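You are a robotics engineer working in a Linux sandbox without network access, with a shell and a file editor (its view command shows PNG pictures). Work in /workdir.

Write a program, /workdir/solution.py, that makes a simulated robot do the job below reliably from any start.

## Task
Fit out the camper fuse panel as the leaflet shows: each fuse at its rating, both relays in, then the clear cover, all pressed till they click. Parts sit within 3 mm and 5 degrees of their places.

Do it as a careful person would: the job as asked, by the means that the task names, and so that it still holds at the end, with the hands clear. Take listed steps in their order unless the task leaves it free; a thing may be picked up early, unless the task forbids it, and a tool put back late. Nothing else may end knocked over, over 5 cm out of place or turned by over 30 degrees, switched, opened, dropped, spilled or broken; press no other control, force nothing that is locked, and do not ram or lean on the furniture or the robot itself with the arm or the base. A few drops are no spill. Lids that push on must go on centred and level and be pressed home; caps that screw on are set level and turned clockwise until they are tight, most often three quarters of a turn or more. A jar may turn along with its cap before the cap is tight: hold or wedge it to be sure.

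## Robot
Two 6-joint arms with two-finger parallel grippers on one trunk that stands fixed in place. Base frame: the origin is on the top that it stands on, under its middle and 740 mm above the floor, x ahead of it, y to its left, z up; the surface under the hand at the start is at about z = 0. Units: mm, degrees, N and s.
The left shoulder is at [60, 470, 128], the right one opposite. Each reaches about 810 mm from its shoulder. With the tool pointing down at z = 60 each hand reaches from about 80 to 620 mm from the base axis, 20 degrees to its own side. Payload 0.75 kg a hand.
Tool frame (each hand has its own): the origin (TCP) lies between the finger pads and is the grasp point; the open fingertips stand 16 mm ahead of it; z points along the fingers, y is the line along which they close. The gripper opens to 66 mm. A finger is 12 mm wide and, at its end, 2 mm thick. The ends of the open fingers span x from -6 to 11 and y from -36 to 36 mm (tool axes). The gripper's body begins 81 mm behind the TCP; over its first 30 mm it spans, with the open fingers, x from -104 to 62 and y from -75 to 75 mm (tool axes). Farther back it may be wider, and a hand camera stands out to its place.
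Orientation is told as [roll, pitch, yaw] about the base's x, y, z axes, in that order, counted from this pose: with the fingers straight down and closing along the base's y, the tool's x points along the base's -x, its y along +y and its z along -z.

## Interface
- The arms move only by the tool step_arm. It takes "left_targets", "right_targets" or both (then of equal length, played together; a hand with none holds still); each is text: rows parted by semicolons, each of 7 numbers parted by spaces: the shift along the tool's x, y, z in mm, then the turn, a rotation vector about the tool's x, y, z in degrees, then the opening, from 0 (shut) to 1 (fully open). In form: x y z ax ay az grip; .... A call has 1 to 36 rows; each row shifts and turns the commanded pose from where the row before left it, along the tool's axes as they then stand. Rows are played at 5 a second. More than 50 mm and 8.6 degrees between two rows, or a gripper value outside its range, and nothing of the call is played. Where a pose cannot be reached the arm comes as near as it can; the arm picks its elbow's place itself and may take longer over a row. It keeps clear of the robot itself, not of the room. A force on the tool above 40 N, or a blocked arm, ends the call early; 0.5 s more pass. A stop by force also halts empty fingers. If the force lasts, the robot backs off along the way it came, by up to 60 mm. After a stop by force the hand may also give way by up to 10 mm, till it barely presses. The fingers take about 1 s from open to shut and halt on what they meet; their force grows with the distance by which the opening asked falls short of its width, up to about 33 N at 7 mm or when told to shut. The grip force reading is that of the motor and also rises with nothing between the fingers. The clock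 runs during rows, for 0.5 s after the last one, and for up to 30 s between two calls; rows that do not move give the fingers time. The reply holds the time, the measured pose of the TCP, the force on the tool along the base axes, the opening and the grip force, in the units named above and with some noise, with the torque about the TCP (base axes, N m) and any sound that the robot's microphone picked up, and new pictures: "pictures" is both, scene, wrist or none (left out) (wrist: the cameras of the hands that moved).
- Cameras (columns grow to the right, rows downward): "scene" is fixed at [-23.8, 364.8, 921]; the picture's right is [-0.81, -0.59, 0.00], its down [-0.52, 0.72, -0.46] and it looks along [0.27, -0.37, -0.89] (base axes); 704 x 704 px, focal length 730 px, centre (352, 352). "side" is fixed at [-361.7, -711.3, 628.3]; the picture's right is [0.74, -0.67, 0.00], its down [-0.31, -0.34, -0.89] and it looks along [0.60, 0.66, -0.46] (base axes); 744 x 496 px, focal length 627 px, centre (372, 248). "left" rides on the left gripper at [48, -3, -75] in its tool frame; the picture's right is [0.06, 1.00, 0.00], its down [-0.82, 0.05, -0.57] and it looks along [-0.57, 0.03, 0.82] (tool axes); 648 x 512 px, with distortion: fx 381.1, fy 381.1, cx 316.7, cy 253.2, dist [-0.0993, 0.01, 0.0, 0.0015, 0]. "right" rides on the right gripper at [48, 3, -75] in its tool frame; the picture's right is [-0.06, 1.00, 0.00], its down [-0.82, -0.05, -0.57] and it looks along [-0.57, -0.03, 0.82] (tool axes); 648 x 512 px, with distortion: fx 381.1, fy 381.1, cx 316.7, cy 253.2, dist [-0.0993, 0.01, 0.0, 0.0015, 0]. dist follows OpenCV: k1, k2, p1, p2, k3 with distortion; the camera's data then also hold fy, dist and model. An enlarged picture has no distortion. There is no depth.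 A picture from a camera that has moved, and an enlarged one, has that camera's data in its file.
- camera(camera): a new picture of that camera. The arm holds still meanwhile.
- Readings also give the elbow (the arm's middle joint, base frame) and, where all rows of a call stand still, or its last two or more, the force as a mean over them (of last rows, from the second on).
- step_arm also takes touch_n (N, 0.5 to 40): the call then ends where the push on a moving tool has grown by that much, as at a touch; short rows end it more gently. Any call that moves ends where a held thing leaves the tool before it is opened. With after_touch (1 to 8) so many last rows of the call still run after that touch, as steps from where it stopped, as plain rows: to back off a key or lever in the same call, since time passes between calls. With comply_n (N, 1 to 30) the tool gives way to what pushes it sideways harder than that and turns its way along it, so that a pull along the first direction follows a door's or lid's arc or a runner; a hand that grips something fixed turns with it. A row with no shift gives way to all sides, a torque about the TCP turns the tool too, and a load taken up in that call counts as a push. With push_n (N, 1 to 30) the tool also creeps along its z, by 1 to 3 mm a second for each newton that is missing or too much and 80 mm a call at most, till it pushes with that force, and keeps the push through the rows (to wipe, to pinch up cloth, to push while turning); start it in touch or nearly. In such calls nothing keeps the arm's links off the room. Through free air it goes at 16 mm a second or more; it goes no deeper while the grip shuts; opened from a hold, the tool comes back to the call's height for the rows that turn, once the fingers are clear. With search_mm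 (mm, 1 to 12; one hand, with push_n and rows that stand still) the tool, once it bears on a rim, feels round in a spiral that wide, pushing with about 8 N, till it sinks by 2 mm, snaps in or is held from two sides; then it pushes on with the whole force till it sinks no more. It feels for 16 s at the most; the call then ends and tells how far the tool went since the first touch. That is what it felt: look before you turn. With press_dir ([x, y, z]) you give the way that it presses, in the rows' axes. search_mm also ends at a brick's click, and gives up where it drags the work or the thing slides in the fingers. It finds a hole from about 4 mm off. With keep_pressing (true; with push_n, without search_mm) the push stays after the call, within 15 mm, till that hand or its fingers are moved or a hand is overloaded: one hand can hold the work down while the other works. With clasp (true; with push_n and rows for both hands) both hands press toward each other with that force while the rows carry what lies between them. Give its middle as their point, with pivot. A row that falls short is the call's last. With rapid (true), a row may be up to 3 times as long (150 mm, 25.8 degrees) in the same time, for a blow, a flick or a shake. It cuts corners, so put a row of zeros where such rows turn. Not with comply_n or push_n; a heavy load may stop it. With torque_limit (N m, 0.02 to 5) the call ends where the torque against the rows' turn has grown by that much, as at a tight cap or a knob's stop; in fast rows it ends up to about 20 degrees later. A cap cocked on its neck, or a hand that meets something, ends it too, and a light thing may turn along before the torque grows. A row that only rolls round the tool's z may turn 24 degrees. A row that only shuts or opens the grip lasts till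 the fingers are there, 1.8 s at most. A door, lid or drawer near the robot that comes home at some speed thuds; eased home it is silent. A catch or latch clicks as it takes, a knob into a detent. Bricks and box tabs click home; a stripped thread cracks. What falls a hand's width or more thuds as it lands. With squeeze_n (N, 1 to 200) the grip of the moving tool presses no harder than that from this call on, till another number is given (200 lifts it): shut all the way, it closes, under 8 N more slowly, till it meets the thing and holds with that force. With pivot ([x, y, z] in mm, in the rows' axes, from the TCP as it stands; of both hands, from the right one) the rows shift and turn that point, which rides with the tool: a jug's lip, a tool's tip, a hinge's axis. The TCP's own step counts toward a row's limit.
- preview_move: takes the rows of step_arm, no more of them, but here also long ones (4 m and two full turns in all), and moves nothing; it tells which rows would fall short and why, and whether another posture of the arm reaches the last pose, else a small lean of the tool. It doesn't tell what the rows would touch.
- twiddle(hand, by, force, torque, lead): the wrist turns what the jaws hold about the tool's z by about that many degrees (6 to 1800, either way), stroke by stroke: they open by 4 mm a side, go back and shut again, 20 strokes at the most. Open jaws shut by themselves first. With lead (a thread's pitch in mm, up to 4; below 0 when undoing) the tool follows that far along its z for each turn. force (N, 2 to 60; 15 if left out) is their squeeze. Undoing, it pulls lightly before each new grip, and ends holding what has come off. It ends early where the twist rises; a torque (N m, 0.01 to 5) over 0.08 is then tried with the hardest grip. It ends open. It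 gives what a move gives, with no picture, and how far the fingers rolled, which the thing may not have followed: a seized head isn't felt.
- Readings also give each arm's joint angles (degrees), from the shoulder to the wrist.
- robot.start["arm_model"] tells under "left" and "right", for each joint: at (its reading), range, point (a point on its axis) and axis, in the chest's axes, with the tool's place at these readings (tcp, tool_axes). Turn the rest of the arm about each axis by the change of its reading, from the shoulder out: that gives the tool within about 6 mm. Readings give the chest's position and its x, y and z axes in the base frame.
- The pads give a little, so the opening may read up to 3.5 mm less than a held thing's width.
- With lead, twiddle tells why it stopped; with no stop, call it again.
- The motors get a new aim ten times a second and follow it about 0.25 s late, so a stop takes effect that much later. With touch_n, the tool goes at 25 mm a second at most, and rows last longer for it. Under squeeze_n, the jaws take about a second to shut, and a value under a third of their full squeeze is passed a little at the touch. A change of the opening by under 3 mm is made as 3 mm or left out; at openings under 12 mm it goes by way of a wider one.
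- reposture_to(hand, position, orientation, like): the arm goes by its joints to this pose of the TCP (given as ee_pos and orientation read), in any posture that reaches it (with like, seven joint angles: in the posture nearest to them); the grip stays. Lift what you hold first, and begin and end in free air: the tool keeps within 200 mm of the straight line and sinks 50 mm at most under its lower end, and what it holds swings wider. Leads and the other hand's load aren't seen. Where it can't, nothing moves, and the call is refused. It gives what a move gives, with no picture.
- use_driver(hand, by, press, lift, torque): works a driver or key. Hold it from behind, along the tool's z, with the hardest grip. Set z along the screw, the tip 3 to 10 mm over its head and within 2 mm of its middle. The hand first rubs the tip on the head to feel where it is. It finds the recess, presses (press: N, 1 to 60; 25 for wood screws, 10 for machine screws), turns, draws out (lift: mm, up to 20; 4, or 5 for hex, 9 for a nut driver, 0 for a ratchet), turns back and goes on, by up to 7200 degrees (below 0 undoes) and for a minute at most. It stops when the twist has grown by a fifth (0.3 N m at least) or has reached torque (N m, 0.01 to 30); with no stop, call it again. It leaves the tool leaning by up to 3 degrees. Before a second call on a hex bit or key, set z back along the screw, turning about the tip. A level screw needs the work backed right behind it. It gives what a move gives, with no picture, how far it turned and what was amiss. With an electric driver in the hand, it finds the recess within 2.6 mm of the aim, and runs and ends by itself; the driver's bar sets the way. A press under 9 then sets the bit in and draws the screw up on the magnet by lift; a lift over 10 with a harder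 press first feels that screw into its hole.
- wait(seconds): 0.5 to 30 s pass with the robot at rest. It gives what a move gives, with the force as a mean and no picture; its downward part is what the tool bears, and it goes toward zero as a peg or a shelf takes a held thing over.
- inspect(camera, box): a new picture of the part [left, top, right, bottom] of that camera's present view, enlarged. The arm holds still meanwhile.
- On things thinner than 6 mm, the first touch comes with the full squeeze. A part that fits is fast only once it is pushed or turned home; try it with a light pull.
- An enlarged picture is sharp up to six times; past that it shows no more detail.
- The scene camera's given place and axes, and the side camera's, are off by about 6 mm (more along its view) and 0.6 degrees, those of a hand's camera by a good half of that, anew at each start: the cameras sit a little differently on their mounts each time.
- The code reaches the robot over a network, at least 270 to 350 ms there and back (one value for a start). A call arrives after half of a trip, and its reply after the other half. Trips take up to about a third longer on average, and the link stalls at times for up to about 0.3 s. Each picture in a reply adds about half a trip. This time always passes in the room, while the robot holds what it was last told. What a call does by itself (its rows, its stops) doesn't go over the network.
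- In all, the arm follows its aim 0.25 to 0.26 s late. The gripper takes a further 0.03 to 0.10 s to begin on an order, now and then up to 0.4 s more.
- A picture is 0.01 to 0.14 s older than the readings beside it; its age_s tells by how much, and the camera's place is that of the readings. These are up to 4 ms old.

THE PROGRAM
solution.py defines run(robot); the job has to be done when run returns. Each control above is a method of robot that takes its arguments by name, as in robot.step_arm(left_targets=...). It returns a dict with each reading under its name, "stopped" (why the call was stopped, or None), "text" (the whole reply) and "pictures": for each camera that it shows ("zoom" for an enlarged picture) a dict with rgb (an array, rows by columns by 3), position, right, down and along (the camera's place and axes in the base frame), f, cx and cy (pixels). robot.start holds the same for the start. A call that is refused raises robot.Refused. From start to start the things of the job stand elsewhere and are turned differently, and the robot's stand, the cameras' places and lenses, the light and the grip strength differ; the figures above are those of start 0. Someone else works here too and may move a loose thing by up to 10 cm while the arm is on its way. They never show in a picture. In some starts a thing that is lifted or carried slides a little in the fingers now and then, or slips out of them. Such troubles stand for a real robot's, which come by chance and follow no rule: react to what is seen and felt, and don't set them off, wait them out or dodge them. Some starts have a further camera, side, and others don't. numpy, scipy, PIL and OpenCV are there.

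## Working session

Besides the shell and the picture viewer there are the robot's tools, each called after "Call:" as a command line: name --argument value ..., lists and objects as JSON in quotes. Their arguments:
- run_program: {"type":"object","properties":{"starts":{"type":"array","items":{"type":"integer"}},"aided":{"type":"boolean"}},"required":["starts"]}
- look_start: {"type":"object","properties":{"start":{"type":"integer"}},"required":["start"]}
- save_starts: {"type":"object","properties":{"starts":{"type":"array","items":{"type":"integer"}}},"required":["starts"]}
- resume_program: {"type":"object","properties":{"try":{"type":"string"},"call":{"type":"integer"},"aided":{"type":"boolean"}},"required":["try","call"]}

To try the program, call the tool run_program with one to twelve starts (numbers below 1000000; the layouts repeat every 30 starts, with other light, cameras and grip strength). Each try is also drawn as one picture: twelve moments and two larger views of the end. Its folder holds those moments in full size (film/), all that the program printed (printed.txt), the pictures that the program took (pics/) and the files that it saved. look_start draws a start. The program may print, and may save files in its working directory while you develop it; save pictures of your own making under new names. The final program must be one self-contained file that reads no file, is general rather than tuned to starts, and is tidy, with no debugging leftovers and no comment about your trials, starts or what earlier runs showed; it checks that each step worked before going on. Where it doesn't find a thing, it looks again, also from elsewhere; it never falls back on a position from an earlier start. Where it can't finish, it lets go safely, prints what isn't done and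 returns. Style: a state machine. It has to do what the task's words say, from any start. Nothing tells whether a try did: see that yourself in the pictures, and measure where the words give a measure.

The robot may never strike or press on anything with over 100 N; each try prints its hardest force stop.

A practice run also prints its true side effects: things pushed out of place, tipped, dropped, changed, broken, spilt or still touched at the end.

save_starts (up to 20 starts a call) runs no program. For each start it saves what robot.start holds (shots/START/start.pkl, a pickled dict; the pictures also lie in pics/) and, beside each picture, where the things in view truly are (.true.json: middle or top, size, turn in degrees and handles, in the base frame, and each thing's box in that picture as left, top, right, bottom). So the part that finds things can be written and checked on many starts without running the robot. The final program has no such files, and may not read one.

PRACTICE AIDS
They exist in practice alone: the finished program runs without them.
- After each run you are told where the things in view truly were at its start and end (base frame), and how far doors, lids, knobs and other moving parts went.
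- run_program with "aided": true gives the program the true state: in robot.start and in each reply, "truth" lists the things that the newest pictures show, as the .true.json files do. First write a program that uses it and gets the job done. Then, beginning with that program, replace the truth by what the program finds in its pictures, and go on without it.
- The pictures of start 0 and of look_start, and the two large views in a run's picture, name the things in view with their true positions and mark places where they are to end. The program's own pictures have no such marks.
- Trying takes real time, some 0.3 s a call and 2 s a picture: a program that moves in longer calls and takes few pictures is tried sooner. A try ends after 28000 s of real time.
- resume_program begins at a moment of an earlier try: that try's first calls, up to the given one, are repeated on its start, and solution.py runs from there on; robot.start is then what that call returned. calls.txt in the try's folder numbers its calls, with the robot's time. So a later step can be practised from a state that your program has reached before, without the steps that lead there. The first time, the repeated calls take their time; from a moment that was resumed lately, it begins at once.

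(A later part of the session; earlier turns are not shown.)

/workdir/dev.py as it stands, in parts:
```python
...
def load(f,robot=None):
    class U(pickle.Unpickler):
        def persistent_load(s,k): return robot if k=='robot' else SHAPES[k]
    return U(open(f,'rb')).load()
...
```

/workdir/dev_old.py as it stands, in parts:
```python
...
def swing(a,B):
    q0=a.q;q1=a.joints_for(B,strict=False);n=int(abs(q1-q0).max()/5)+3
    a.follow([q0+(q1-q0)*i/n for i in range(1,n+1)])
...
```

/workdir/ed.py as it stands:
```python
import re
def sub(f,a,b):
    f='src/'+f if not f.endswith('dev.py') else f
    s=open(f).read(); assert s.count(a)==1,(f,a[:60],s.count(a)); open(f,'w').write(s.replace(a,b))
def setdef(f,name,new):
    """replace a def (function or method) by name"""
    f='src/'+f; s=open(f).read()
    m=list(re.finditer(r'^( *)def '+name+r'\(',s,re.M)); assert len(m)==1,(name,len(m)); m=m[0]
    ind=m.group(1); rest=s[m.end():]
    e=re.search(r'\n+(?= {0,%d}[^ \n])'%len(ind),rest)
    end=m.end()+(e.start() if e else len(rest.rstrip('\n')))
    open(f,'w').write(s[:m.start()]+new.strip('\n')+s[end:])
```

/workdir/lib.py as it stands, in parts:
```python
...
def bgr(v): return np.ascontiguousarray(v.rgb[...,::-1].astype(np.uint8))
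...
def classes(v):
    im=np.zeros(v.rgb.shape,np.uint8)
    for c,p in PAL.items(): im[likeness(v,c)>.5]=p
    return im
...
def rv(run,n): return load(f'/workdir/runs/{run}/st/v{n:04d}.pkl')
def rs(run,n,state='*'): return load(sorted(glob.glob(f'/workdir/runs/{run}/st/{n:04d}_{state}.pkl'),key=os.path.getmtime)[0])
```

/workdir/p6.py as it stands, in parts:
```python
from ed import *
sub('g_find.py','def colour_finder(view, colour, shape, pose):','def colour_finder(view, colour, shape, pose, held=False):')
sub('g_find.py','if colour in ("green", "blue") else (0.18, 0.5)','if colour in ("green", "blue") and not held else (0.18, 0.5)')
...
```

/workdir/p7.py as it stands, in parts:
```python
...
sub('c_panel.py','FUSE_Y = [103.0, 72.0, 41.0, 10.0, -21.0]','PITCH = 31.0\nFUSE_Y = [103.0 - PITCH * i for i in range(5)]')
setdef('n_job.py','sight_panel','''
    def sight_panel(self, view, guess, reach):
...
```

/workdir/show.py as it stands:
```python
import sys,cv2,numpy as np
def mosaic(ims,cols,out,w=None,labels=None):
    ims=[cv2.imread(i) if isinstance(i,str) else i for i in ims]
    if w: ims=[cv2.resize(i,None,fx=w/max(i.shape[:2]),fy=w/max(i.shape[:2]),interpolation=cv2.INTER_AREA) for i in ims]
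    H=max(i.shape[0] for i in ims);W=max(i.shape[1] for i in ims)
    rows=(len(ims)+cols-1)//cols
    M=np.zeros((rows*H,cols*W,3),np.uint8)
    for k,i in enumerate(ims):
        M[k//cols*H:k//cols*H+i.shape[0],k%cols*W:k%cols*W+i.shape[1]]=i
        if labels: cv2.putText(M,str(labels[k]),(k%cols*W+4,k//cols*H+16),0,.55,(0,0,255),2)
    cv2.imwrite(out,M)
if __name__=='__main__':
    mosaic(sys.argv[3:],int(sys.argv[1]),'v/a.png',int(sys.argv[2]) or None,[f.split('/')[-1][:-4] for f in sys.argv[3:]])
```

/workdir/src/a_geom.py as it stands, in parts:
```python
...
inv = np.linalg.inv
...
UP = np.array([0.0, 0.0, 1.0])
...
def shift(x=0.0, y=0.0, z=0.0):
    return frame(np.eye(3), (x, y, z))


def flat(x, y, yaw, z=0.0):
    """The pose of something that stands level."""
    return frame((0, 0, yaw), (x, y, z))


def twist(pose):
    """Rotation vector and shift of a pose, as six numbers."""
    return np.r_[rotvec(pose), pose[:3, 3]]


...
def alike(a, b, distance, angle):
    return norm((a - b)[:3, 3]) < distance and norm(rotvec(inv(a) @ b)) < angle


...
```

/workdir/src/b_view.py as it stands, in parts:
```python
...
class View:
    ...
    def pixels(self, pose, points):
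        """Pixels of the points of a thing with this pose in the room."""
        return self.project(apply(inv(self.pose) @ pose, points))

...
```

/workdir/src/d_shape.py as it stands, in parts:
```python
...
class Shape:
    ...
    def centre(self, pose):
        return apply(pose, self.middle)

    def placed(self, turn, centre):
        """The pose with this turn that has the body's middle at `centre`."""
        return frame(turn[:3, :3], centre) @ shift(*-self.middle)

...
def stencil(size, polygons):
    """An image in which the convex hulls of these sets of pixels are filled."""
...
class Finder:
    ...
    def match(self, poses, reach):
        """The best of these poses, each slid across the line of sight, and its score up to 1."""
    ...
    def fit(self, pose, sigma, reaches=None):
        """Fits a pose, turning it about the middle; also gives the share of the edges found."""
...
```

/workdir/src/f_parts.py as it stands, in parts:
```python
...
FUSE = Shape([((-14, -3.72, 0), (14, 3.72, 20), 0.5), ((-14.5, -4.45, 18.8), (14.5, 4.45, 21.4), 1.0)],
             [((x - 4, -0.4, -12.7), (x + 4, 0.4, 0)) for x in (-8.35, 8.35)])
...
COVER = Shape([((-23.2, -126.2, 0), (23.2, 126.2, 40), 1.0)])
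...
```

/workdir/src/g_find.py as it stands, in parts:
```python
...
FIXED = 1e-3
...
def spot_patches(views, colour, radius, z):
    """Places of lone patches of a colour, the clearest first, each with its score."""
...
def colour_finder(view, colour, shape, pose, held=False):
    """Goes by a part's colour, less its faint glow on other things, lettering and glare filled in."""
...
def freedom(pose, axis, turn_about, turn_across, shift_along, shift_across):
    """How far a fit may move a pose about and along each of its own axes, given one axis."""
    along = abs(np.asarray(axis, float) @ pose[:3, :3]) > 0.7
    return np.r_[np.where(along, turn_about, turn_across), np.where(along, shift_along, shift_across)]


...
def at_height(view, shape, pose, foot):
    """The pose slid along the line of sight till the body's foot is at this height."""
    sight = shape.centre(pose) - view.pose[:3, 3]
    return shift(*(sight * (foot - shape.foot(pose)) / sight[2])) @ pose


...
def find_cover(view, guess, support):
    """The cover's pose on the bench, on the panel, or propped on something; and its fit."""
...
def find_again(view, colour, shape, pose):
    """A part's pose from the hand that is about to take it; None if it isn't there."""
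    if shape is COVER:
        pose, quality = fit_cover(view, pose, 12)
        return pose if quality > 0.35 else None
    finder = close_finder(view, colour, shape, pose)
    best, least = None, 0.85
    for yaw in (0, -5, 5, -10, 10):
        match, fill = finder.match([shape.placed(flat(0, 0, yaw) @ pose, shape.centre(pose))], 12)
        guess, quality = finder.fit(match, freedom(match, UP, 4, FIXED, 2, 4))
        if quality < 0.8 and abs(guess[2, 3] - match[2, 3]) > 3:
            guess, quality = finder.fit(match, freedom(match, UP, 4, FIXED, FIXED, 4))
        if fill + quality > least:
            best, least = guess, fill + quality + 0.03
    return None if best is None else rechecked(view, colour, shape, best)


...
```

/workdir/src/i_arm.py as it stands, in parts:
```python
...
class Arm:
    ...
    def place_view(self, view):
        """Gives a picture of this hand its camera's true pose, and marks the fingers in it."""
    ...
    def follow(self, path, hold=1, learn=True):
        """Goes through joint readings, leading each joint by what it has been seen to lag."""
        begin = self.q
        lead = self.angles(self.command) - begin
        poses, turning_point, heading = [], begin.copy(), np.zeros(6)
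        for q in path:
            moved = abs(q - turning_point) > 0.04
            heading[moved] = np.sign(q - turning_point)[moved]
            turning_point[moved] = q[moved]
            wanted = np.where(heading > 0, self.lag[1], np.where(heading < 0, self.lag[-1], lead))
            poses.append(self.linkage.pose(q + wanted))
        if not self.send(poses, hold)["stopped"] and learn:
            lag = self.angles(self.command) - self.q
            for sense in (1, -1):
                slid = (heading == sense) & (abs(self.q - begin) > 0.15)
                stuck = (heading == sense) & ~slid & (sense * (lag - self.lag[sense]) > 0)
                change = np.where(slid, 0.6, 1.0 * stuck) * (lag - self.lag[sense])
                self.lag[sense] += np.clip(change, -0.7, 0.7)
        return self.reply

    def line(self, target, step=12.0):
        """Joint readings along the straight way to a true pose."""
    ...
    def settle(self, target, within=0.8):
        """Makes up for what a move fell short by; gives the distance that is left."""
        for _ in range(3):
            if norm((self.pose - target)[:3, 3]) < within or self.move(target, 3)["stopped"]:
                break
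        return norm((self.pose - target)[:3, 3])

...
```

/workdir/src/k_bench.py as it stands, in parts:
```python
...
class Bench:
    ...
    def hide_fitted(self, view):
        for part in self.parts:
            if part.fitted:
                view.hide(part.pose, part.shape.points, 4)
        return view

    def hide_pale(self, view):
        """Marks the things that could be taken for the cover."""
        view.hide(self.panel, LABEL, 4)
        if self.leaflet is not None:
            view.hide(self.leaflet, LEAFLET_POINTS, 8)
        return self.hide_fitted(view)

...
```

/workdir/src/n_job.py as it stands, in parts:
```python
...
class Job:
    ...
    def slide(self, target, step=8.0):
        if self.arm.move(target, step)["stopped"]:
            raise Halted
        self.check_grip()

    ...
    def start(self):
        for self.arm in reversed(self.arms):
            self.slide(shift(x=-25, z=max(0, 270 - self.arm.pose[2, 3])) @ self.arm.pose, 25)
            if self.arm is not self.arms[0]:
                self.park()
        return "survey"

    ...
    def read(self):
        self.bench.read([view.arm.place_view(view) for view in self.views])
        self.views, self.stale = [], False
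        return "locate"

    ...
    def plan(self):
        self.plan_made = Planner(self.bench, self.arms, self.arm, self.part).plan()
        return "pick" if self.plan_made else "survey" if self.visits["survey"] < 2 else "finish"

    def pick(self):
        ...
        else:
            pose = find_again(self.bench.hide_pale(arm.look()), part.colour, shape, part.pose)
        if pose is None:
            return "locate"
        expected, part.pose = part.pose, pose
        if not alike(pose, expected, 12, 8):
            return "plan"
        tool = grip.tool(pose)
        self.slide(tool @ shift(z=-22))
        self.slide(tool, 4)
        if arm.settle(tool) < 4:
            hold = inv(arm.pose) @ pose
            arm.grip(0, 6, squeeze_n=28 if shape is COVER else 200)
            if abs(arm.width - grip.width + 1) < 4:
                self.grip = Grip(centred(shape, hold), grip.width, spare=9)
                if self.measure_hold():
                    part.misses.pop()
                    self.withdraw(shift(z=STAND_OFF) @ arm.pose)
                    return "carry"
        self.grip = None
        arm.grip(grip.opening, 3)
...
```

```bash
cd /workdir && cat > t63.py <<'E'
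from lib import *
L=[];M=[]
for r in sorted(glob.glob('runs/04[12]_*')):
    for f in sorted(glob.glob(r+'/st/0*_carry.pkl')+glob.glob(r+'/st/0*_insert.pkl')+glob.glob(r+'/st/0*_plan.pkl')):
        j,_=load(f); a=j.arm; L.append(a.lag[1]); M.append(a.lag[-1])
for X in (L,M,np.array(L)-M): print(np.percentile(X,[0,1,5,25,50,75,95,99,100],axis=0).T)
E
python t63.py; grep -h "^     settle" runs/04[12]_*/log.txt | python -c "
import sys,re,numpy as np
np.set_printoptions(precision=1,suppress=True)
X=np.array([[float(x) for x in re.findall(r'-?\d+\.\d*',l)][:6] for l in sys.stdin]); print(len(X))
print(np.percentile(np.hypot(X[:,0],X[:,1]),[50,75,90,95,99,100]),np.percentile(X[:,2],[0,1,5,50,95,99,100]))
print(np.percentile(np.hypot(X[:,3],X[:,4]),[50,75,90,95,99,100]),np.percentile(X[:,5],[0,1,5,50,95,99,100]))"
```

```text
[[-0.3  -0.21 -0.06  0.04  0.11  0.17  0.31  0.44  0.57]
 [-0.58 -0.47 -0.32  0.2   0.6   0.89  1.11  1.22  1.37]
 [-0.59 -0.33 -0.1   0.07  0.24  0.45  0.8   1.02  1.49]
 [-0.81 -0.62 -0.27  0.06  0.22  0.44  0.85  1.12  1.52]
 [-0.86 -0.66 -0.24  0.05  0.23  0.37  0.61  0.78  1.08]
 [-0.87 -0.62 -0.23 -0.03  0.1   0.26  0.61  1.01  1.15]]
[[-0.67 -0.48 -0.32 -0.2  -0.14 -0.05  0.18  0.58  0.75]
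 [-2.65 -2.62 -2.38 -1.77 -1.45 -1.09 -0.73 -0.47 -0.09]
 [-1.17 -0.99 -0.86 -0.66 -0.48 -0.29  0.17  0.74  1.17]
 [-1.16 -1.01 -0.54 -0.19 -0.03  0.16  0.48  0.77  1.16]
 [-1.25 -1.03 -0.65 -0.36 -0.18 -0.04  0.19  0.4   0.68]
 [-1.12 -0.81 -0.71 -0.35 -0.19 -0.03  0.31  0.71  0.92]]
[[-0.68 -0.49 -0.05  0.15  0.24  0.32  0.44  0.51  0.63]
 [ 0.85  1.04  1.29  1.76  1.96  2.26  2.55  3.03  3.52]
 [-0.53 -0.2   0.15  0.55  0.74  0.89  1.2   1.4   1.71]
 [-0.75 -0.43 -0.16  0.11  0.25  0.45  0.75  1.03  1.41]
 [-0.41 -0.25 -0.01  0.24  0.42  0.59  0.87  1.06  1.23]
 [-0.85 -0.43 -0.17  0.14  0.32  0.47  0.79  1.03  1.49]]
162
[0.9 1.4 2.  2.8 4.2 5.2] [-4.4 -2.4 -1.8  0.2  1.8  3.2 14.8]
[0.7 1.1 1.5 2.3 4.3 5.5] [-4.5 -3.  -1.6  0.1  1.6  2.7  3.1]
```

```bash
cd /workdir && cat > t64.py <<'E'
from lib import *
r='042_start23'; ims=[]
for n,m in ((472,470),(474,472),(480,477),(482,480),(485,482)):
    j,_=rs(r,m,'pick'); v=j.bench.hide_pale(rv(r,n)); P=flat(366,-364.2,94.2)
    f=colour_finder(v,'clear',COVER,P); out=[]
    for y in range(-100,101,20):
        ins=(stencil(v.size,[v.pixels(P@shift(y=y),COVER.points)])>0)&(v.hidden==0)
        out.append((2*f.image[ins]-1).sum()/1000)
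    print(n,np.array(out))
    print('   ',np.array([f.match([P@shift(y=y)],2)[1] for y in range(-100,101,20)]))
    im=cv2.cvtColor((f.image*255).astype(np.uint8),cv2.COLOR_GRAY2BGR); im[v.hidden>0]=im[v.hidden>0]//2+[80,0,0]; ims.append(im)
mosaic(ims,3,'v/a.png',400)
E
python t64.py
```

```text
472 [ 44.64  54.51  54.56  54.53  54.67  54.36  53.75  36.21 -15.03  -9.13  -2.98]
    [0.7  0.71 0.55 0.4  0.25 0.14 0.09 0.07 0.01 0.01 0.01]
474 [ 42.22  42.08  41.57  38.21   6.32 -17.24  -8.03  -0.76   5.39   8.17   0.04]
    [ 0.26  0.16  0.08  0.06  0.05  0.01  0.01  0.01  0.    0.   -0.  ]
480 [ 48.86  49.2   49.11  49.2   48.88  48.26  38.89 -19.26 -12.8   -6.17   1.07]
    [0.68 0.53 0.41 0.26 0.15 0.08 0.07 0.04 0.01 0.01 0.01]
482 [ 47.12  47.15  47.21  46.9   46.38  28.43 -15.67  -8.96  -3.08   4.39   8.49]
    [0.48 0.34 0.21 0.12 0.07 0.06 0.01 0.01 0.01 0.01 0.  ]
485 [53.93 56.81 58.95 60.41 61.36 61.9  53.71 42.75 34.72 27.86 22.53]
    [0.08 0.14 0.26 0.44 0.62 0.8  0.85 0.81 0.79 0.75 0.72]
```

View /workdir/v/a.png

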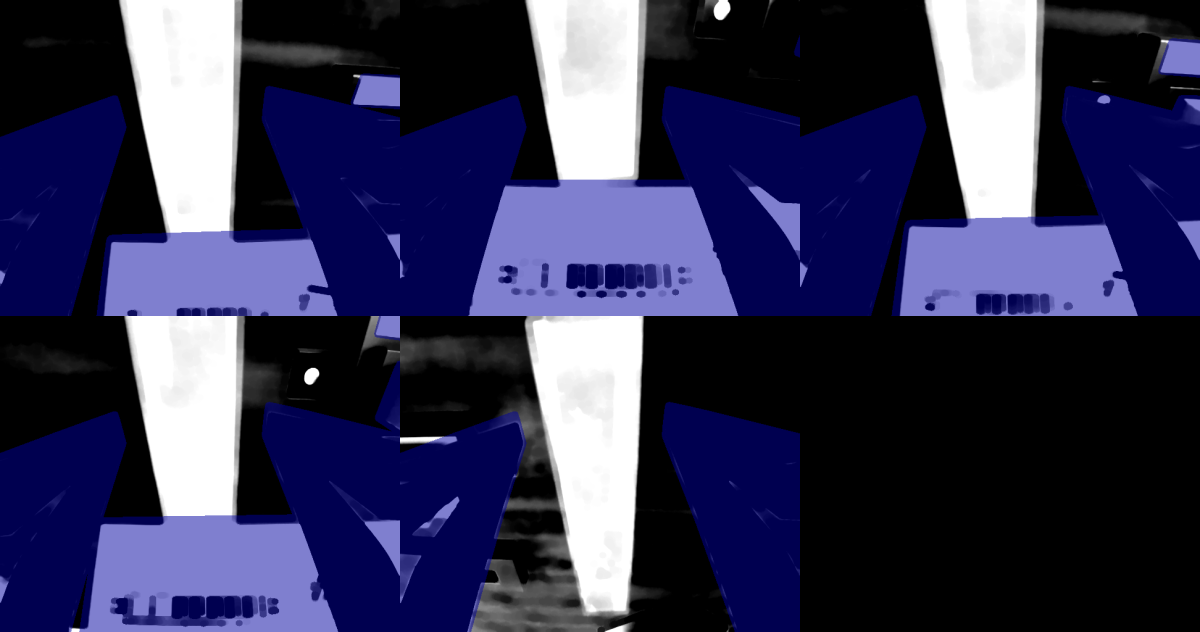

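```bash
cd /workdir && cat > t65.py <<'E'
import glob,re,numpy as np
for r in sorted(glob.glob('runs/036_*')+glob.glob('runs/04[12]_*')):
    L=open(r+'/log.txt').read()
    m=re.search(r'locate cover',L)
    if not m: continue
    L=L[m.start():]
    num=lambda l:[float(x) for x in re.findall(r'-?\d+\.\d*',l)]
    loc=[num(l[l.index('['):]) for l in L.split('\n') if re.search('fit_cover|find_cover',l)]
    ag=[num(l[l.index('['):]) for l in L.split('\n') if 'find_again' in l and '[' in l]
    sk=[num(l) for l in L.split('\n') if 'SEEK' in l]
    went=re.findall(r'went : \[(.*?)\]',L)
    print(r[5:],'again dy',[a[4] for a in ag],'seek err',[s[3:5] for s in sk],'went',went, 'panel',re.findall(r'panel here v\d+ (None|\(\d+)',L))
E
python t65.py
```

```text
036_start10 again dy [1.01] seek err [[0.16, 0.76]] went ['-0.4, -0.6, -1.2'] panel ['None']
036_start11 again dy [0.13] seek err [[-0.33, 0.54]] went ['0.1, -0.6, -2.9'] panel ['None']
036_start14 again dy [0.1] seek err [[0.78, 2.38]] went ['0.4, 0.3, -3.3'] panel ['None']
036_start16 again dy [1.46] seek err [[0.09, 0.75], [0.75, 1.02]] went ['-0.6, -0.1, -1.5', '0.2, 0.5, -2.0'] panel ['None']
036_start2 again dy [1.71] seek err [[0.71, 2.76]] went ['0.3, 3.4, -4.5'] panel ['None']
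036_start5 again dy [-0.85] seek err [[0.39, -0.38]] went ['0.6, -0.5, -2.2'] panel ['None']
036_start8 again dy [1.54] seek err [[-0.8, 2.37]] went ['-0.2, 0.4, -1.9'] panel ['None']
041_start13 again dy [0.84] seek err [[0.6, 1.95]] went ['0.1, 0.7, -1.8'] panel ['None']
041_start15 again dy [1.11] seek err [[-0.62, -0.67]] went ['-0.9, -1.3, -1.0'] panel ['None']
041_start17 again dy [0.11] seek err [[-2.07, 2.01]] went ['0.4, -3.4, -4.9'] panel ['None']
041_start18 again dy [-0.17] seek err [[-0.74, 0.1]] went ['-0.2, -0.6, -2.6'] panel ['None']
041_start19 again dy [0.75] seek err [[0.49, 2.24]] went ['0.5, 0.5, -2.6'] panel ['None']
041_start20 again dy [-60.94, 0.32, 85.89, -80.16, 1.83] seek err [[1.23, -0.53], [1.34, 0.1], [4.43, 0.42], [0.03, 8.49]] went ['-0.3, -0.5, -1.7', '-0.5, -0.4, -2.2', '-3.5, -0.7, -2.7', '-0.1, -6.1, -2.7'] panel ['None', 'None']
041_start21 again dy [1.85] seek err [[0.64, 1.04]] went ['0.4, 0.3, -1.2'] panel ['None']
041_start22 again dy [-1.04] seek err [[0.16, 0.1]] went ['0.3, -0.3, -1.2'] panel ['None']
042_start20 again dy [0.99] seek err [[0.32, 1.55]] went ['0.1, -0.4, -1.5'] panel ['None']
042_start23 again dy [-69.29, -57.88, 110.8, -25.83, -40.65, 76.34, 1.86] seek err [[0.42, -7.14]] went ['0.4, -7.3, -5.6'] panel ['None']
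042_start24 again dy [0.51] seek err [[-0.05, 0.15]] went ['-0.1, -0.3, -1.8'] panel ['None']
042_start25 again dy [0.63] seek err [[0.25, -0.67]] went ['0.2, -1.7, -4.0'] panel ['None']
042_start26 again dy [-0.02] seek err [[0.99, 1.71]] went ['-0.9, -4.4, -3.6'] panel ['None']
042_start27 again dy [-0.47] seek err [[0.55, -1.11]] went ['-0.2, -0.4, -1.2'] panel ['None']
042_start29 again dy [3.9] seek err [[0.84, 3.73]] went ['0.4, 0.7, -1.4'] panel ['None']
```

```bash
cd /workdir && cat > p8.py <<'E'
from ed import *
setdef('g_find.py','fit_cover','''
def slid_along(finder, pose):
    """The cover's pose shifted along its length as far as the ends that are in view ask for."""
    ys, slides = np.arange(-240, 241, 2.0), np.arange(-110, 111, 2.0)
    like, shown = finder.view.plan(finder.image, pose, np.arange(-12, 13, 4.0), ys, COVER.high[2])
    evidence = 2 * ((2 * like - 1) * shown).mean(axis=0)
    scores = [evidence[abs(ys - slide) < COVER.high[1]].sum() - 0.2 * abs(slide) for slide in slides]
    return pose @ shift(y=slides[np.argmax(scores)])


def fit_cover(view, guess, reach):
    """The cover's pose at the height and slope of the guess, and how well it fits."""
    finder, foot = colour_finder(view, "clear", COVER, guess), COVER.foot(guess)
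    pose = finder.match([COVER.placed(flat(0, 0, yaw) @ guess, COVER.centre(guess))
                         for yaw in range(-20, 21, 2)], reach)[0]
    for stage in (1, 2):
        pose = at_height(view, COVER, pose, foot)
        if stage == 2:
            pose = slid_along(finder, pose @ shift(y=(inv(pose) @ guess)[1, 3]))
        pose, quality = finder.fit(pose, freedom(pose, UP, 5, FIXED, 1, 8), (7, 4, 2.5, 1.5, 1))
    inside = (stencil(view.size, [view.pixels(pose, COVER.points)]) > 0) & (view.hidden == 0)
    fill = 2 * finder.image[inside].sum() / (inside.sum() + 1) - 1
    return at_height(view, COVER, pose, foot), (quality + fill) / 2
''')
sub('g_find.py','''        pose, quality = fit_cover(view, pose, 12)
        return pose if quality > 0.35 else None
''','''        found, quality = fit_cover(view, pose, 12)
        along = (inv(found) @ pose)[1, 3]  # from this near, its ends only tell of a large shift
        return found @ shift(y=along) if quality > 0.35 and abs(along) < 14 else None
''')
sub('n_job.py','''        self.slide(tool @ shift(z=-22))
        self.slide(tool, 4)
        if arm.settle(tool) < 4:
''','''        self.slide(tool @ shift(z=-22))
        arm.settle(tool @ shift(z=-22), 2.5)
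        self.slide(tool, 4)
        if alike(arm.pose, tool, 7.5, 10) and arm.settle(tool) < 4:
''')
sub('i_arm.py','''                self.lag[sense] += np.clip(change, -0.7, 0.7)
''','''                self.lag[sense] += np.clip(change, -0.7, 0.7)
                # The waist bears no weight: what it lags beyond its friction is only a swing.
                self.lag[sense][0] = sense * np.clip(sense * self.lag[sense][0], 0.06, 0.22)
''')
E
python p8.py; cat > t66.py <<'E'
from lib import *
from multiprocessing import Pool
def one(r):
    out=[]
    L=open(r+'/log.txt').read(); r=r[5:]
    import re
    for f in sorted(glob.glob(f'runs/{r}/st/0*_locate.pkl')+glob.glob(f'runs/{r}/st/0*_pick.pkl')):
        n=int(os.path.basename(f)[:4]); st=f.split('_')[-1][:-4]
        if not re.search(rf'\[{n}\] t=\d+ {st} cover',L): continue
        j,_=load(f); vs=[int(x[-8:-4]) for x in sorted(glob.glob(f'runs/{r}/st/v*.pkl')) if n<int(x[-8:-4])<n+6]
        if not vs or j.part.pose is None: continue
        v=j.bench.hide_pale(rv(r,vs[0])); g=j.part.pose
        old=re.search(rf'(?:fit|find)_cover v{vs[0]} q=(\S+) \[(.*?)\]',L)
        if st=='locate':
            p,q=find_cover(v,g,j.bench.support); s=f'L{vs[0]} q{q:.2f} {twist(p)[2:]}'+(f' was q{old[1]} {np.array(old[2].split(),float)[2:]}' if old else '')
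        else:
            p,q=fit_cover(v,g,12); s=f'P{vs[0]} q{q:.2f} {twist(inv(g)@p)[2:5]}'
        out.append(s)
    return r+' '+' | '.join(out)
with Pool(4) as p:
    for s in p.imap(one,sorted(glob.glob('runs/036_*')+glob.glob('runs/04[012]_*'))): print(s[:900])
E
python t66.py
```

```text
036_start10 L416 q0.64 [  89.28  304.81 -319.62    0.  ] was q0.64 [  89.28  304.87 -319.62    0.  ] | P418 q0.83 [ 0.02 -0.84  1.01]
036_start11 L408 q0.86 [  60.5   379.1  -341.24    0.  ] was q0.86 [  60.5   379.1  -341.24    0.  ] | P410 q0.98 [0.02 0.43 0.14]
036_start13 
036_start14 L392 q0.74 [  91.85  359.29 -292.17    0.  ] was q0.74 [  91.85  359.29 -292.17    0.  ] | P394 q0.88 [0.04 0.72 0.1 ]
036_start16 L535 q0.86 [  62.77  344.41 -398.78    0.  ] was q0.86 [  62.77  344.42 -398.78    0.  ] | P537 q0.96 [-0.04 -0.11  1.46]
036_start2 L497 q0.93 [ 100.7   357.23 -304.85    0.  ] was q0.93 [ 100.7   357.23 -304.85    0.  ] | P499 q0.99 [-0.09  0.33  1.71]
036_start5 L438 q0.91 [   5.22  461.53 -444.44    0.  ] was q0.91 [   5.22  461.53 -444.43    0.  ] | P440 q0.99 [-0.21 -0.12 -0.84]
036_start8 L400 q0.90 [ 148.64  359.95 -483.83    0.  ] was q0.90 [ 148.64  359.95 -483.82    0.  ] | P402 q0.98 [-0.1  -0.76  1.54]
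040_start13 L790 q0.91 [  70.79  484.3  -367.15    0.  ] was q0.91 [  70.79  484.3  -367.15    0.  ] | P792 q0.98 [-0.08 -0.68  1.74] | L827 q0.48 [  23.04  598.02 -520.31    0.  ] was q0.53 [  22.82  596.73 -521.68    0.  ] | L849 q0.49 [  73.95  509.53 -471.13    0.  ] was q0.49 [  73.95  509.26 -471.05    0.  ] | P851 q0.34 [ -0.1    0.46 -97.12] | L853 q0.54 [  73.93  468.7  -456.54    0.  ] was q0.50 [  73.92  493.64 -466.18    0.  ] | P855 q0.37 [  -0.03    0.23 -102.04] | P857 q0.24 [  -9.84  -25.78 -106.68] | L859 q0.47 [  73.93  535.44 -476.04    0.  ] was q0.48 [  73.9   513.16 -472.13    0.  ] | P861 q0.64 [ 0.03  0.2  60.99] | P864 q0.41 [   0.01    0.48 -101.69] | P866 q0.48 [  0.05   0.29 -12.46] | P868 q0.21 [ -14.62  -34.15 -103.95] | L870 q0.17 [  64.48  527.98 -482.21    0.  ] was q0.17 [  63.8   530.41 -486.4     0.  ] | L892 q0.24 [  44.17  593.03 -540.07    0.  ] was
040_start17 L992 q0.91 [  73.23  359.09 -317.07    0.  ] was q0.91 [  73.23  359.1  -317.07    0.  ] | P995 q0.99 [-0.07 -0.23  0.27]
040_start18 L743 q0.91 [ 176.92  283.81 -420.58    0.  ] was q0.91 [ 176.92  283.81 -420.59    0.  ] | P745 q0.98 [ 0.02 -1.04  0.5 ] | L780 q0.87 [   0.61  526.61 -101.78    0.  ] was q0.80 [  0.59 528.25 -93.77   0.  ] | P783 q0.87 [ 0.7  -1.71  0.47] | L793 q0.82 [  3.   528.92 -94.42   0.  ] was q0.81 [  2.99 528.88 -94.33   0.  ] | P795 q0.77 [ 0.07  2.41 22.32] | P798 q0.77 [ 0.15 -0.5   9.2 ] | P800 q0.28 [-0.06  0.19 90.32] | L802 q0.79 [  3.06 528.67 -90.05   0.  ] was q0.79 [  3.06 528.66 -90.08   0.  ] | P804 q0.69 [ 0.72  1.19 -2.33] | L812 q0.81 [  4.5  531.59 -93.01   0.  ] was q0.81 [  4.5  531.6  -93.06   0.  ] | P814 q0.79 [ 0.14  2.29 22.23] | P817 q0.87 [  0.33  -0.17 -18.63] | P820 q0.75 [-0.32 -0.38 17.38] | P823 q0.88 [  0.1    1.34 -21.33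] | P825 q0.87 [-0.02 -0.16  0.18] | L890 q0.89 [-146.93  339.58 -281.32   19.75] was q0.76 [-149.16  342.24 -275.82    0.  ] | P
040_start19 L498 q0.92 [  73.6   428.64 -382.38    0.  ] was q0.92 [  73.6   428.64 -382.38    0.  ] | P500 q0.99 [-0.09 -0.23  1.26]
040_start20 L722 q0.92 [  57.96  386.13 -328.57    0.  ] was q0.92 [  57.96  386.13 -328.57    0.  ] | P724 q0.98 [-0.05 -0.4   0.71] | L756 q0.82 [  2.25 329.99 -33.52   0.  ] was q0.80 [  2.25 329.68 -32.37   0.  ] | P758 q0.37 [  0.33  -9.7  -11.  ] | P760 q0.58 [ 0.02 -1.07  6.84] | L770 q0.64 [  3.84 326.   -34.57   0.  ] was q0.64 [  3.84 324.83 -30.76   0.  ] | P772 q0.77 [-0.66 -9.46 -4.88] | L821 q0.73 [-150.72  418.19  204.37    0.  ] was q0.69 [-150.72  411.54  216.24    0.  ] | P823 q0.77 [ 0.02 -0.52 12.53] | P826 q0.39 [-0.07 -0.67 -6.68] | P829 q0.76 [  0.05   0.61 -28.41] | P831 q0.77 [-0.01  0.09 49.61] | P833 q0.76 [-0.03 -0.04 -0.15] | L892 q0.85 [ -0.31 258.52  39.55  19.77] was q0.72 [  1.3  263.21  36.34   0.  ] | P895 q0.76 [ 0.86 -0.12 -8.49] | P897 q0.41 [ 0.96  1.34 71.73] | P899 q0.78 [-0.79 -1.24 -6.11] | L981 q0.89 [-149.68  398.66  170.97   19.78] was q0.74 
040_start21 
041_start13 L360 q0.91 [  70.75  482.71 -367.31    0.  ] was q0.91 [  70.75  482.7  -367.31    0.  ] | P362 q0.98 [0.04 0.4  0.84]
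041_start15 L405 q0.64 [  93.51  320.29 -322.83    0.  ] was q0.65 [  93.51  320.35 -322.84    0.  ] | P407 q0.87 [-0.08 -0.25  1.11]
041_start17 L436 q0.91 [  73.25  358.92 -317.39    0.  ] was q0.91 [  73.25  358.93 -317.39    0.  ] | P439 q0.99 [-0.08  0.14  0.11]
041_start18 L560 q0.95 [ 176.88  284.86 -421.51    0.  ] was q0.95 [ 176.88  284.86 -421.51    0.  ] | P563 q0.98 [ 0.05  0.22 -0.16]
041_start19 L420 q0.92 [  73.58  428.43 -382.35    0.  ] was q0.92 [  73.58  428.43 -382.35    0.  ] | P422 q0.98 [-0.09 -0.23  0.76]
041_start20 L452 q0.92 [  57.97  385.94 -328.71    0.  ] was q0.92 [  57.97  385.94 -328.71    0.  ] | P455 q0.77 [ -0.03  44.38 -60.94] | P457 q0.99 [0.01 0.95 0.32] | L492 q0.89 [-151.77  297.74   35.35   19.84] was q0.77 [-148.48  305.24   40.29    0.  ] | P494 q0.83 [-5.11  9.98 31.28] | P497 q0.77 [  0.65  -2.6  -80.07] | P499 q0.76 [-0.15  0.7   1.43] | L570 q0.77 [  0.53 395.28   4.13  23.  ] was q0.65 [  0.35 409.45  10.58   0.  ] | L592 q0.75 [  0.37 395.08   2.32  23.  ] was q0.64 [  0.35 409.84  -3.76   0.  ]
041_start21 L404 q0.73 [  60.34  457.21 -343.28    0.  ] was q0.72 [  60.34  457.2  -343.28    0.  ] | P406 q0.81 [ 0.12 -1.78 -5.12]
041_start22 L398 q0.85 [  53.63  416.19 -303.64    0.  ] was q0.85 [  53.63  416.19 -303.64    0.  ] | P400 q0.97 [-0.13 -0.47 -1.03]
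042_start20 L408 q0.93 [  57.96  385.92 -328.75    0.  ] was q0.93 [  57.96  385.92 -328.75    0.  ] | P410 q0.99 [-0.06  0.11  0.99]
042_start23 L470 q0.83 [  94.27  362.57 -364.35    0.  ] was q0.83 [  94.27  362.59 -364.35    0.  ] | P472 q0.92 [-0.04 -0.19 19.24] | P474 q0.75 [-0.03 -0.06  0.48] | P477 q0.60 [ 0.02  0.14 40.61] | P480 q0.87 [ 0.01 -0.09 22.25] | P482 q0.83 [-0.01 -0.22  7.7 ] | P485 q0.96 [ 0.02  0.27 76.34] | P487 q0.98 [-0.04 -0.02  1.85]
042_start24 L486 q0.92 [ 160.22  434.66 -381.56    0.  ] was q0.92 [ 160.22  434.66 -381.56    0.  ] | P488 q0.97 [ 0.   -0.93  0.52]
042_start25 L417 q0.87 [ 167.41  377.71 -380.09    0.  ] was q0.87 [ 167.41  377.71 -380.08    0.  ] | P419 q0.91 [-0.09 -1.51  0.63]
042_start26 L441 q0.89 [  24.35  317.   -327.13    0.  ] was q0.89 [  24.35  316.99 -327.12    0.  ] | P444 q0.93 [-0.15 -0.75 -0.02]
042_start27 L522 q0.89 [  51.4   416.17 -280.88    0.  ] was q0.89 [  51.4   416.16 -280.87    0.  ] | P525 q0.98 [-0.13 -0.07 -0.47]
042_start28 
042_start29 L393 q0.79 [ 110.73  488.49 -364.01    0.  ] was q0.79 [ 110.73  488.5  -364.01    0.  ] | P395 q0.93 [-0.02 -0.31  3.91]
```

```bash
cd /workdir && cat > p8.py <<'E'
from ed import *
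sub('g_find.py','''def fit_cover(view, guess, reach):
    """The cover's pose at the height and slope of the guess, and how well it fits."""''','''def fit_cover(view, guess, reach, lengthwise=8.0):
    """The cover's pose at the height and slope of the guess, and how well it fits."""''')
sub('g_find.py','finder.fit(pose, freedom(pose, UP, 5, FIXED, 1, 8), (7, 4, 2.5, 1.5, 1))','finder.fit(pose, (FIXED, FIXED, 5, 8, lengthwise, 1), (7, 4, 2.5, 1.5, 1))')
sub('g_find.py','fit_cover(view, pose, 12)','fit_cover(view, pose, 12, FIXED)')
E
python p8.py; sed -i 's/fit_cover(v,g,12)/fit_cover(v,g,12,FIXED)/' t66.py; python t66.py | grep -v ^040 | sed 's/L[0-9]* q[^|]*|//g' | cut -c1-400
```

```text
036_start10  P418 q0.80 [ 0.03 -0.86  6.79]
036_start11  P410 q0.93 [0.02 0.43 4.42]
036_start13 
036_start14  P394 q0.82 [0.04 0.72 4.57]
036_start16  P537 q0.93 [-0.04 -0.11  6.79]
036_start2  P499 q0.94 [-0.09  0.33  6.57]
036_start5  P440 q0.92 [-0.2  -0.1   4.82]
036_start8  P402 q0.95 [-0.1  -0.76  6.84]
041_start13  P362 q0.93 [0.04 0.39 6.82]
041_start15  P407 q0.83 [-0.07 -0.26  6.67]
041_start17  P439 q0.94 [-0.08  0.14 -2.21]
041_start18  P563 q0.93 [0.04 0.22 2.19]
041_start19  P422 q0.93 [-0.09 -0.22  4.59]
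041_start20  P455 q0.69 [  0.02  44.42 -73.33] | P457 q0.94 [ 0.01  0.95 -2.22] |  P494 q0.81 [-5.11 13.83 45.22] | P497 q0.77 [  0.65  -1.81 -84.74] | P499 q0.77 [-0.13  1.43 -2.84] |  L592 q0.75 [  0.37 395.08   2.32  23.  ] was q0.64 [  0.35 409.84  -3.76   0.  ]
041_start21  P406 q0.75 [-0.04 -0.5  11.2 ]
041_start22  P400 q0.92 [-0.14 -0.45  4.87]
042_start20  P410 q0.94 [-0.06  0.11  4.14]
042_start23  P472 q0.93 [-0.03 -0.2   0.73] | P474 q0.75 [-0.03 -0.06  0.84] | P477 q0.60 [ 0.02  0.14 40.61] | P480 q0.88 [ 0.01 -0.08  0.8 ] | P482 q0.83 [-0.01 -0.22  0.76] | P485 q0.93 [ 0.02  0.27 71.36] | P487 q0.92 [-0.04 -0.02 -0.72]
042_start24  P488 q0.91 [ 0.   -0.93  4.57]
042_start25  P419 q0.89 [-0.09 -1.5   4.82]
042_start26  P444 q0.88 [-0.15 -0.75 -4.27]
042_start27  P525 q0.96 [-0.13 -0.08 -6.4 ]
042_start28 
042_start29  P395 q0.93 [-0.04 -0.28 10.77]
```

```bash
cd /workdir && python - <<'E'
from ed import *
sub('g_find.py','abs(along) < 14','abs(along) < 20')
E
grep -v "^       [fF]" runs/042_start24/log.txt | sed -n '/^\[178\].*locate/,/^\[221\]/p;/^\[338\].*locate/,/^\[371\]/p' | cut -c1-200;  grep -v "^       [fF]" runs/042_start29/log.txt | sed -n '/^\[212\].*locate/,/^\[226\]/p' | cut -c1-200; grep -h -A3 "^\[248\].*locate" runs/042_start23/log.txt | cut -c1-200; grep -h " leaflet" runs/042_start2[36]/log.txt | cut -c1-400
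```

```text
[178] t=364 locate 60 A fuse right
     find_part v181 q=0.77 [357.66 214.16  30.7 ] up [-0. -0.  1.] moved [ 5.16 -3.34  0.7 ]
[181] t=374 plan 60 A fuse left
     plan left 35 > 35 open 43 cost 1.6 final cpu 0.1
[181] t=374 pick 60 A fuse left
     find_again v183 q=0.96 fill=0.79 [ 0.   -0.   -0.26  0.83 -0.32 -0.21]
     settle [ 1.92 -1.44  1.55] [-0.21 -0.28 -0.72] F [ 5.2 -8.3 -1.9]
     grip 27.8 32.4
     find_held v188 q=0.75 w=27.8 [2.92 0.17 0.46 0.   0.06 0.72]
[189] t=393 carry 60 A fuse left
     find_held v190 q=0.80 w=27.8 [ 0.1  -0.52 -0.58 -0.01  0.4  -0.19]
     find_held v193 q=0.70 w=27.8 [-0.03  0.69  0.67 -0.07  0.28 -0.24]
[193] t=408 insert 60 A fuse left
     panel here v194 (2, array([ 0.15, -0.16,  0.03,  0.39,  0.  , -0.04]))
     touch 6 [1.29 0.8  0.35] F [ 5.3 -5.1  6.5] rot [0.46 0.15 0.05]
   !! 201 step ['the left tool went : [-2.6, -0.1, -6.7]', 'stopped in row 3 (left hand): it sank and bears again, or is held from two sides; ']
     find_held v202 q=0.94 w=27.8 [-37.35  -0.26   0.04   0.08  -7.32   5.24]
     SEEK [-36.22  -0.83   1.9    1.14  -6.55  11.37] tip [-1.56 14.03  1.16]
[203] t=434 put_aside 60 A fuse left
     find_held v206 q=0.91 w=27.8 [-1.52 -0.02 -1.89  0.1   0.13 -0.1 ]
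[206] t=451 set_down 60 A fuse left
     touch 9 [-0.17  0.1  -0.09] F [ 1.8 -1.6  2.9] rot [-0.12 -0.62  0.08]
[219] t=471 locate 60 A fuse left
     find_part v221 q=0.90 [458.47  80.11   4.45] up [-0. -1. -0.] moved [-1.53  0.11 -7.46]
[221] t=473 plan 60 A fuse left
[338] t=706 locate first relay right
     find_part v340 q=0.81 [ 300.15 -119.16   14.  ] up [ 0. -1. -0.] moved [0.15 0.84 0.  ]
[340] t=708 plan first relay right
     plan right -35 > 55 open 42 cost 2.7 final cpu 0.0
[340] t=708 pick first relay right
     find_again v343 q=0.88 fill=0.57 [-0.   -0.02 -0.    0.31  0.55 -0.23]
     settle [ 0.7  0.2 -0.7] [ 0.01 -0.32  0.7 ] F [ 3.  10.3 -2.5]
     grip 26.9 33.2
     find_held v350 q=0.83 w=26.9 [-1.73 -0.55 -0.56 -0.2   0.16  0.11]
[351] t=735 carry first relay right
     find_held v352 q=0.81 w=26.9 [-0.1   0.46  0.81 -0.21 -0.59  0.17]
     find_held v355 q=0.85 w=26.9 [-0.57  0.33 -1.13 -0.15  1.6  -0.46]
[355] t=747 put_aside first relay right
     find_held v358 q=0.87 w=26.9 [ 0.94 -0.14  1.19  0.07 -1.14  0.4 ]
[358] t=760 set_down first relay right
     touch 7 [-0.9   0.37 -0.64] F [0.2 5.1 3.8] rot [1.03 0.45 0.72]
[369] t=778 locate first relay right
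     find_part v371 q=0.78 [ 300.81 -119.12   14.  ] up [-0. -1.  0.] moved [0.81 0.88 0.  ]
[371] t=782 plan first relay right
[212] t=412 locate 40 A fuse left
     find_part v214 q=0.92 [284.98 103.38  30.7 ] up [0. 0. 1.] moved [-5.02  3.38  0.7 ]
[214] t=416 plan 40 A fuse left
     plan right 20 > 20 open 43 cost 0.9 final cpu 0.1
[214] t=416 pick 40 A fuse left
     find_again v217 q=0.98 fill=0.72 [ 0.    0.    0.04 -0.41 -1.56  0.61]
     settle [-0.16  2.29  3.77] [-4.85  1.83 -0.52] F [ -4.8 -11.4  -0.5]
[224] t=444 locate 40 A fuse right
     find_part v226 q=0.87 [282.89 102.32  30.7 ] up [-0.  0.  1.] moved [-1.46  0.42 -0.61]
[226] t=447 plan 40 A fuse right
[248] t=519 locate 40 A fuse right
     find_part v250 q=0.00 [258.46  30.37  26.04] up [0. 0. 1.] moved [-1.54 -4.63 -3.96]
[250] t=522 survey 40 A fuse right
[269] t=562 read 40 A fuse left
     leaflet [   0.   619.  -232.5] holders [array([153. , 267.5,  52.5]), array([   0. ,  270. , -222.5])] [('green', array([242.,  -2.]), 0), ('red', array([222., -35.]), 0), ('yellow', array([298., 105.]), 3), ('blue', array([318., 142.]), 1), ('orange', array([260.,  35.]), 1), ('grey', array([ 238., -112.]), 3), ('grey', array([ 135., -222.]), 3), ('clear', array([ 362., -365.]), 0)]
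     leaflet [   0.  619. -230.] holders [array([153. , 265. ,  47.5]), array([   0. ,  270. , -222.5])] [('orange', array([262.,  28.]), 1), ('grey', array([ 238., -112.]), 3), ('grey', array([ 132., -222.]), 3), ('clear', array([ 362., -362.]), 0)]
     leaflet [ -9.   635.31 142.4 ] holders [array([  6. , 145. ,  82.5]), array([  0. , 272.5, -77.5])] [('green', array([155.,  22.]), 0), ('red', array([152., -15.]), 0), ('yellow', array([138., 148.]), 3), ('blue', array([ 662., -422.]), 0), ('orange', array([152.,  62.]), 0), ('grey', array([315.,  40.]), 3), ('grey', array([ 338., -132.]), 3), ('clear', array([ 322., -330.]), 0)]
     leaflet [ -9.   635.31 139.9 ] holders [array([  6., 145.,  85.]), array([  0. , 272.5, -77.5])] [('blue', array([142., 178.]), 1), ('orange', array([148.,  62.]), 0), ('grey', array([ 338., -132.]), 3), ('grey', array([320.,  38.]), 3), ('clear', array([ 322., -330.]), 0)]
```

```bash
cd /workdir && cat > t67.py <<'E'
from lib import *
ims=[];lab=[]
for r,n in (('042_start23',250),('042_start23',271),('042_start26',9),('042_start26',7)):
    v=rv(r,n); ims+=[bgr(v),classes(v)]; lab+=[f'{r[-2:]} {n}','']
mosaic(ims,4,'v/a.png',400,lab)
j,_=rs('042_start23',248,'locate'); v=j.bench.hide_fitted(rv('042_start23',250)); c=FUSE.centre(j.part.pose)
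p,f=colour_finder(v,'orange',FUSE,j.part.pose).match([FUSE.placed(flat(0,0,y),c) for y in range(0,180,12)],28); print(f,twist(p))
j,_=rs('042_start26',39,'read')
print(spot_patches([v.arm.place_view(v) for v in j.views],'blue',8,30))
E
python t67.py
```

```text
-0.08298480137829532 [  0.     0.   144.   258.46  30.37  15.34]
[(np.float64(0.274878234748487), array([ 662.5, -422.5,   30. ]))]
```

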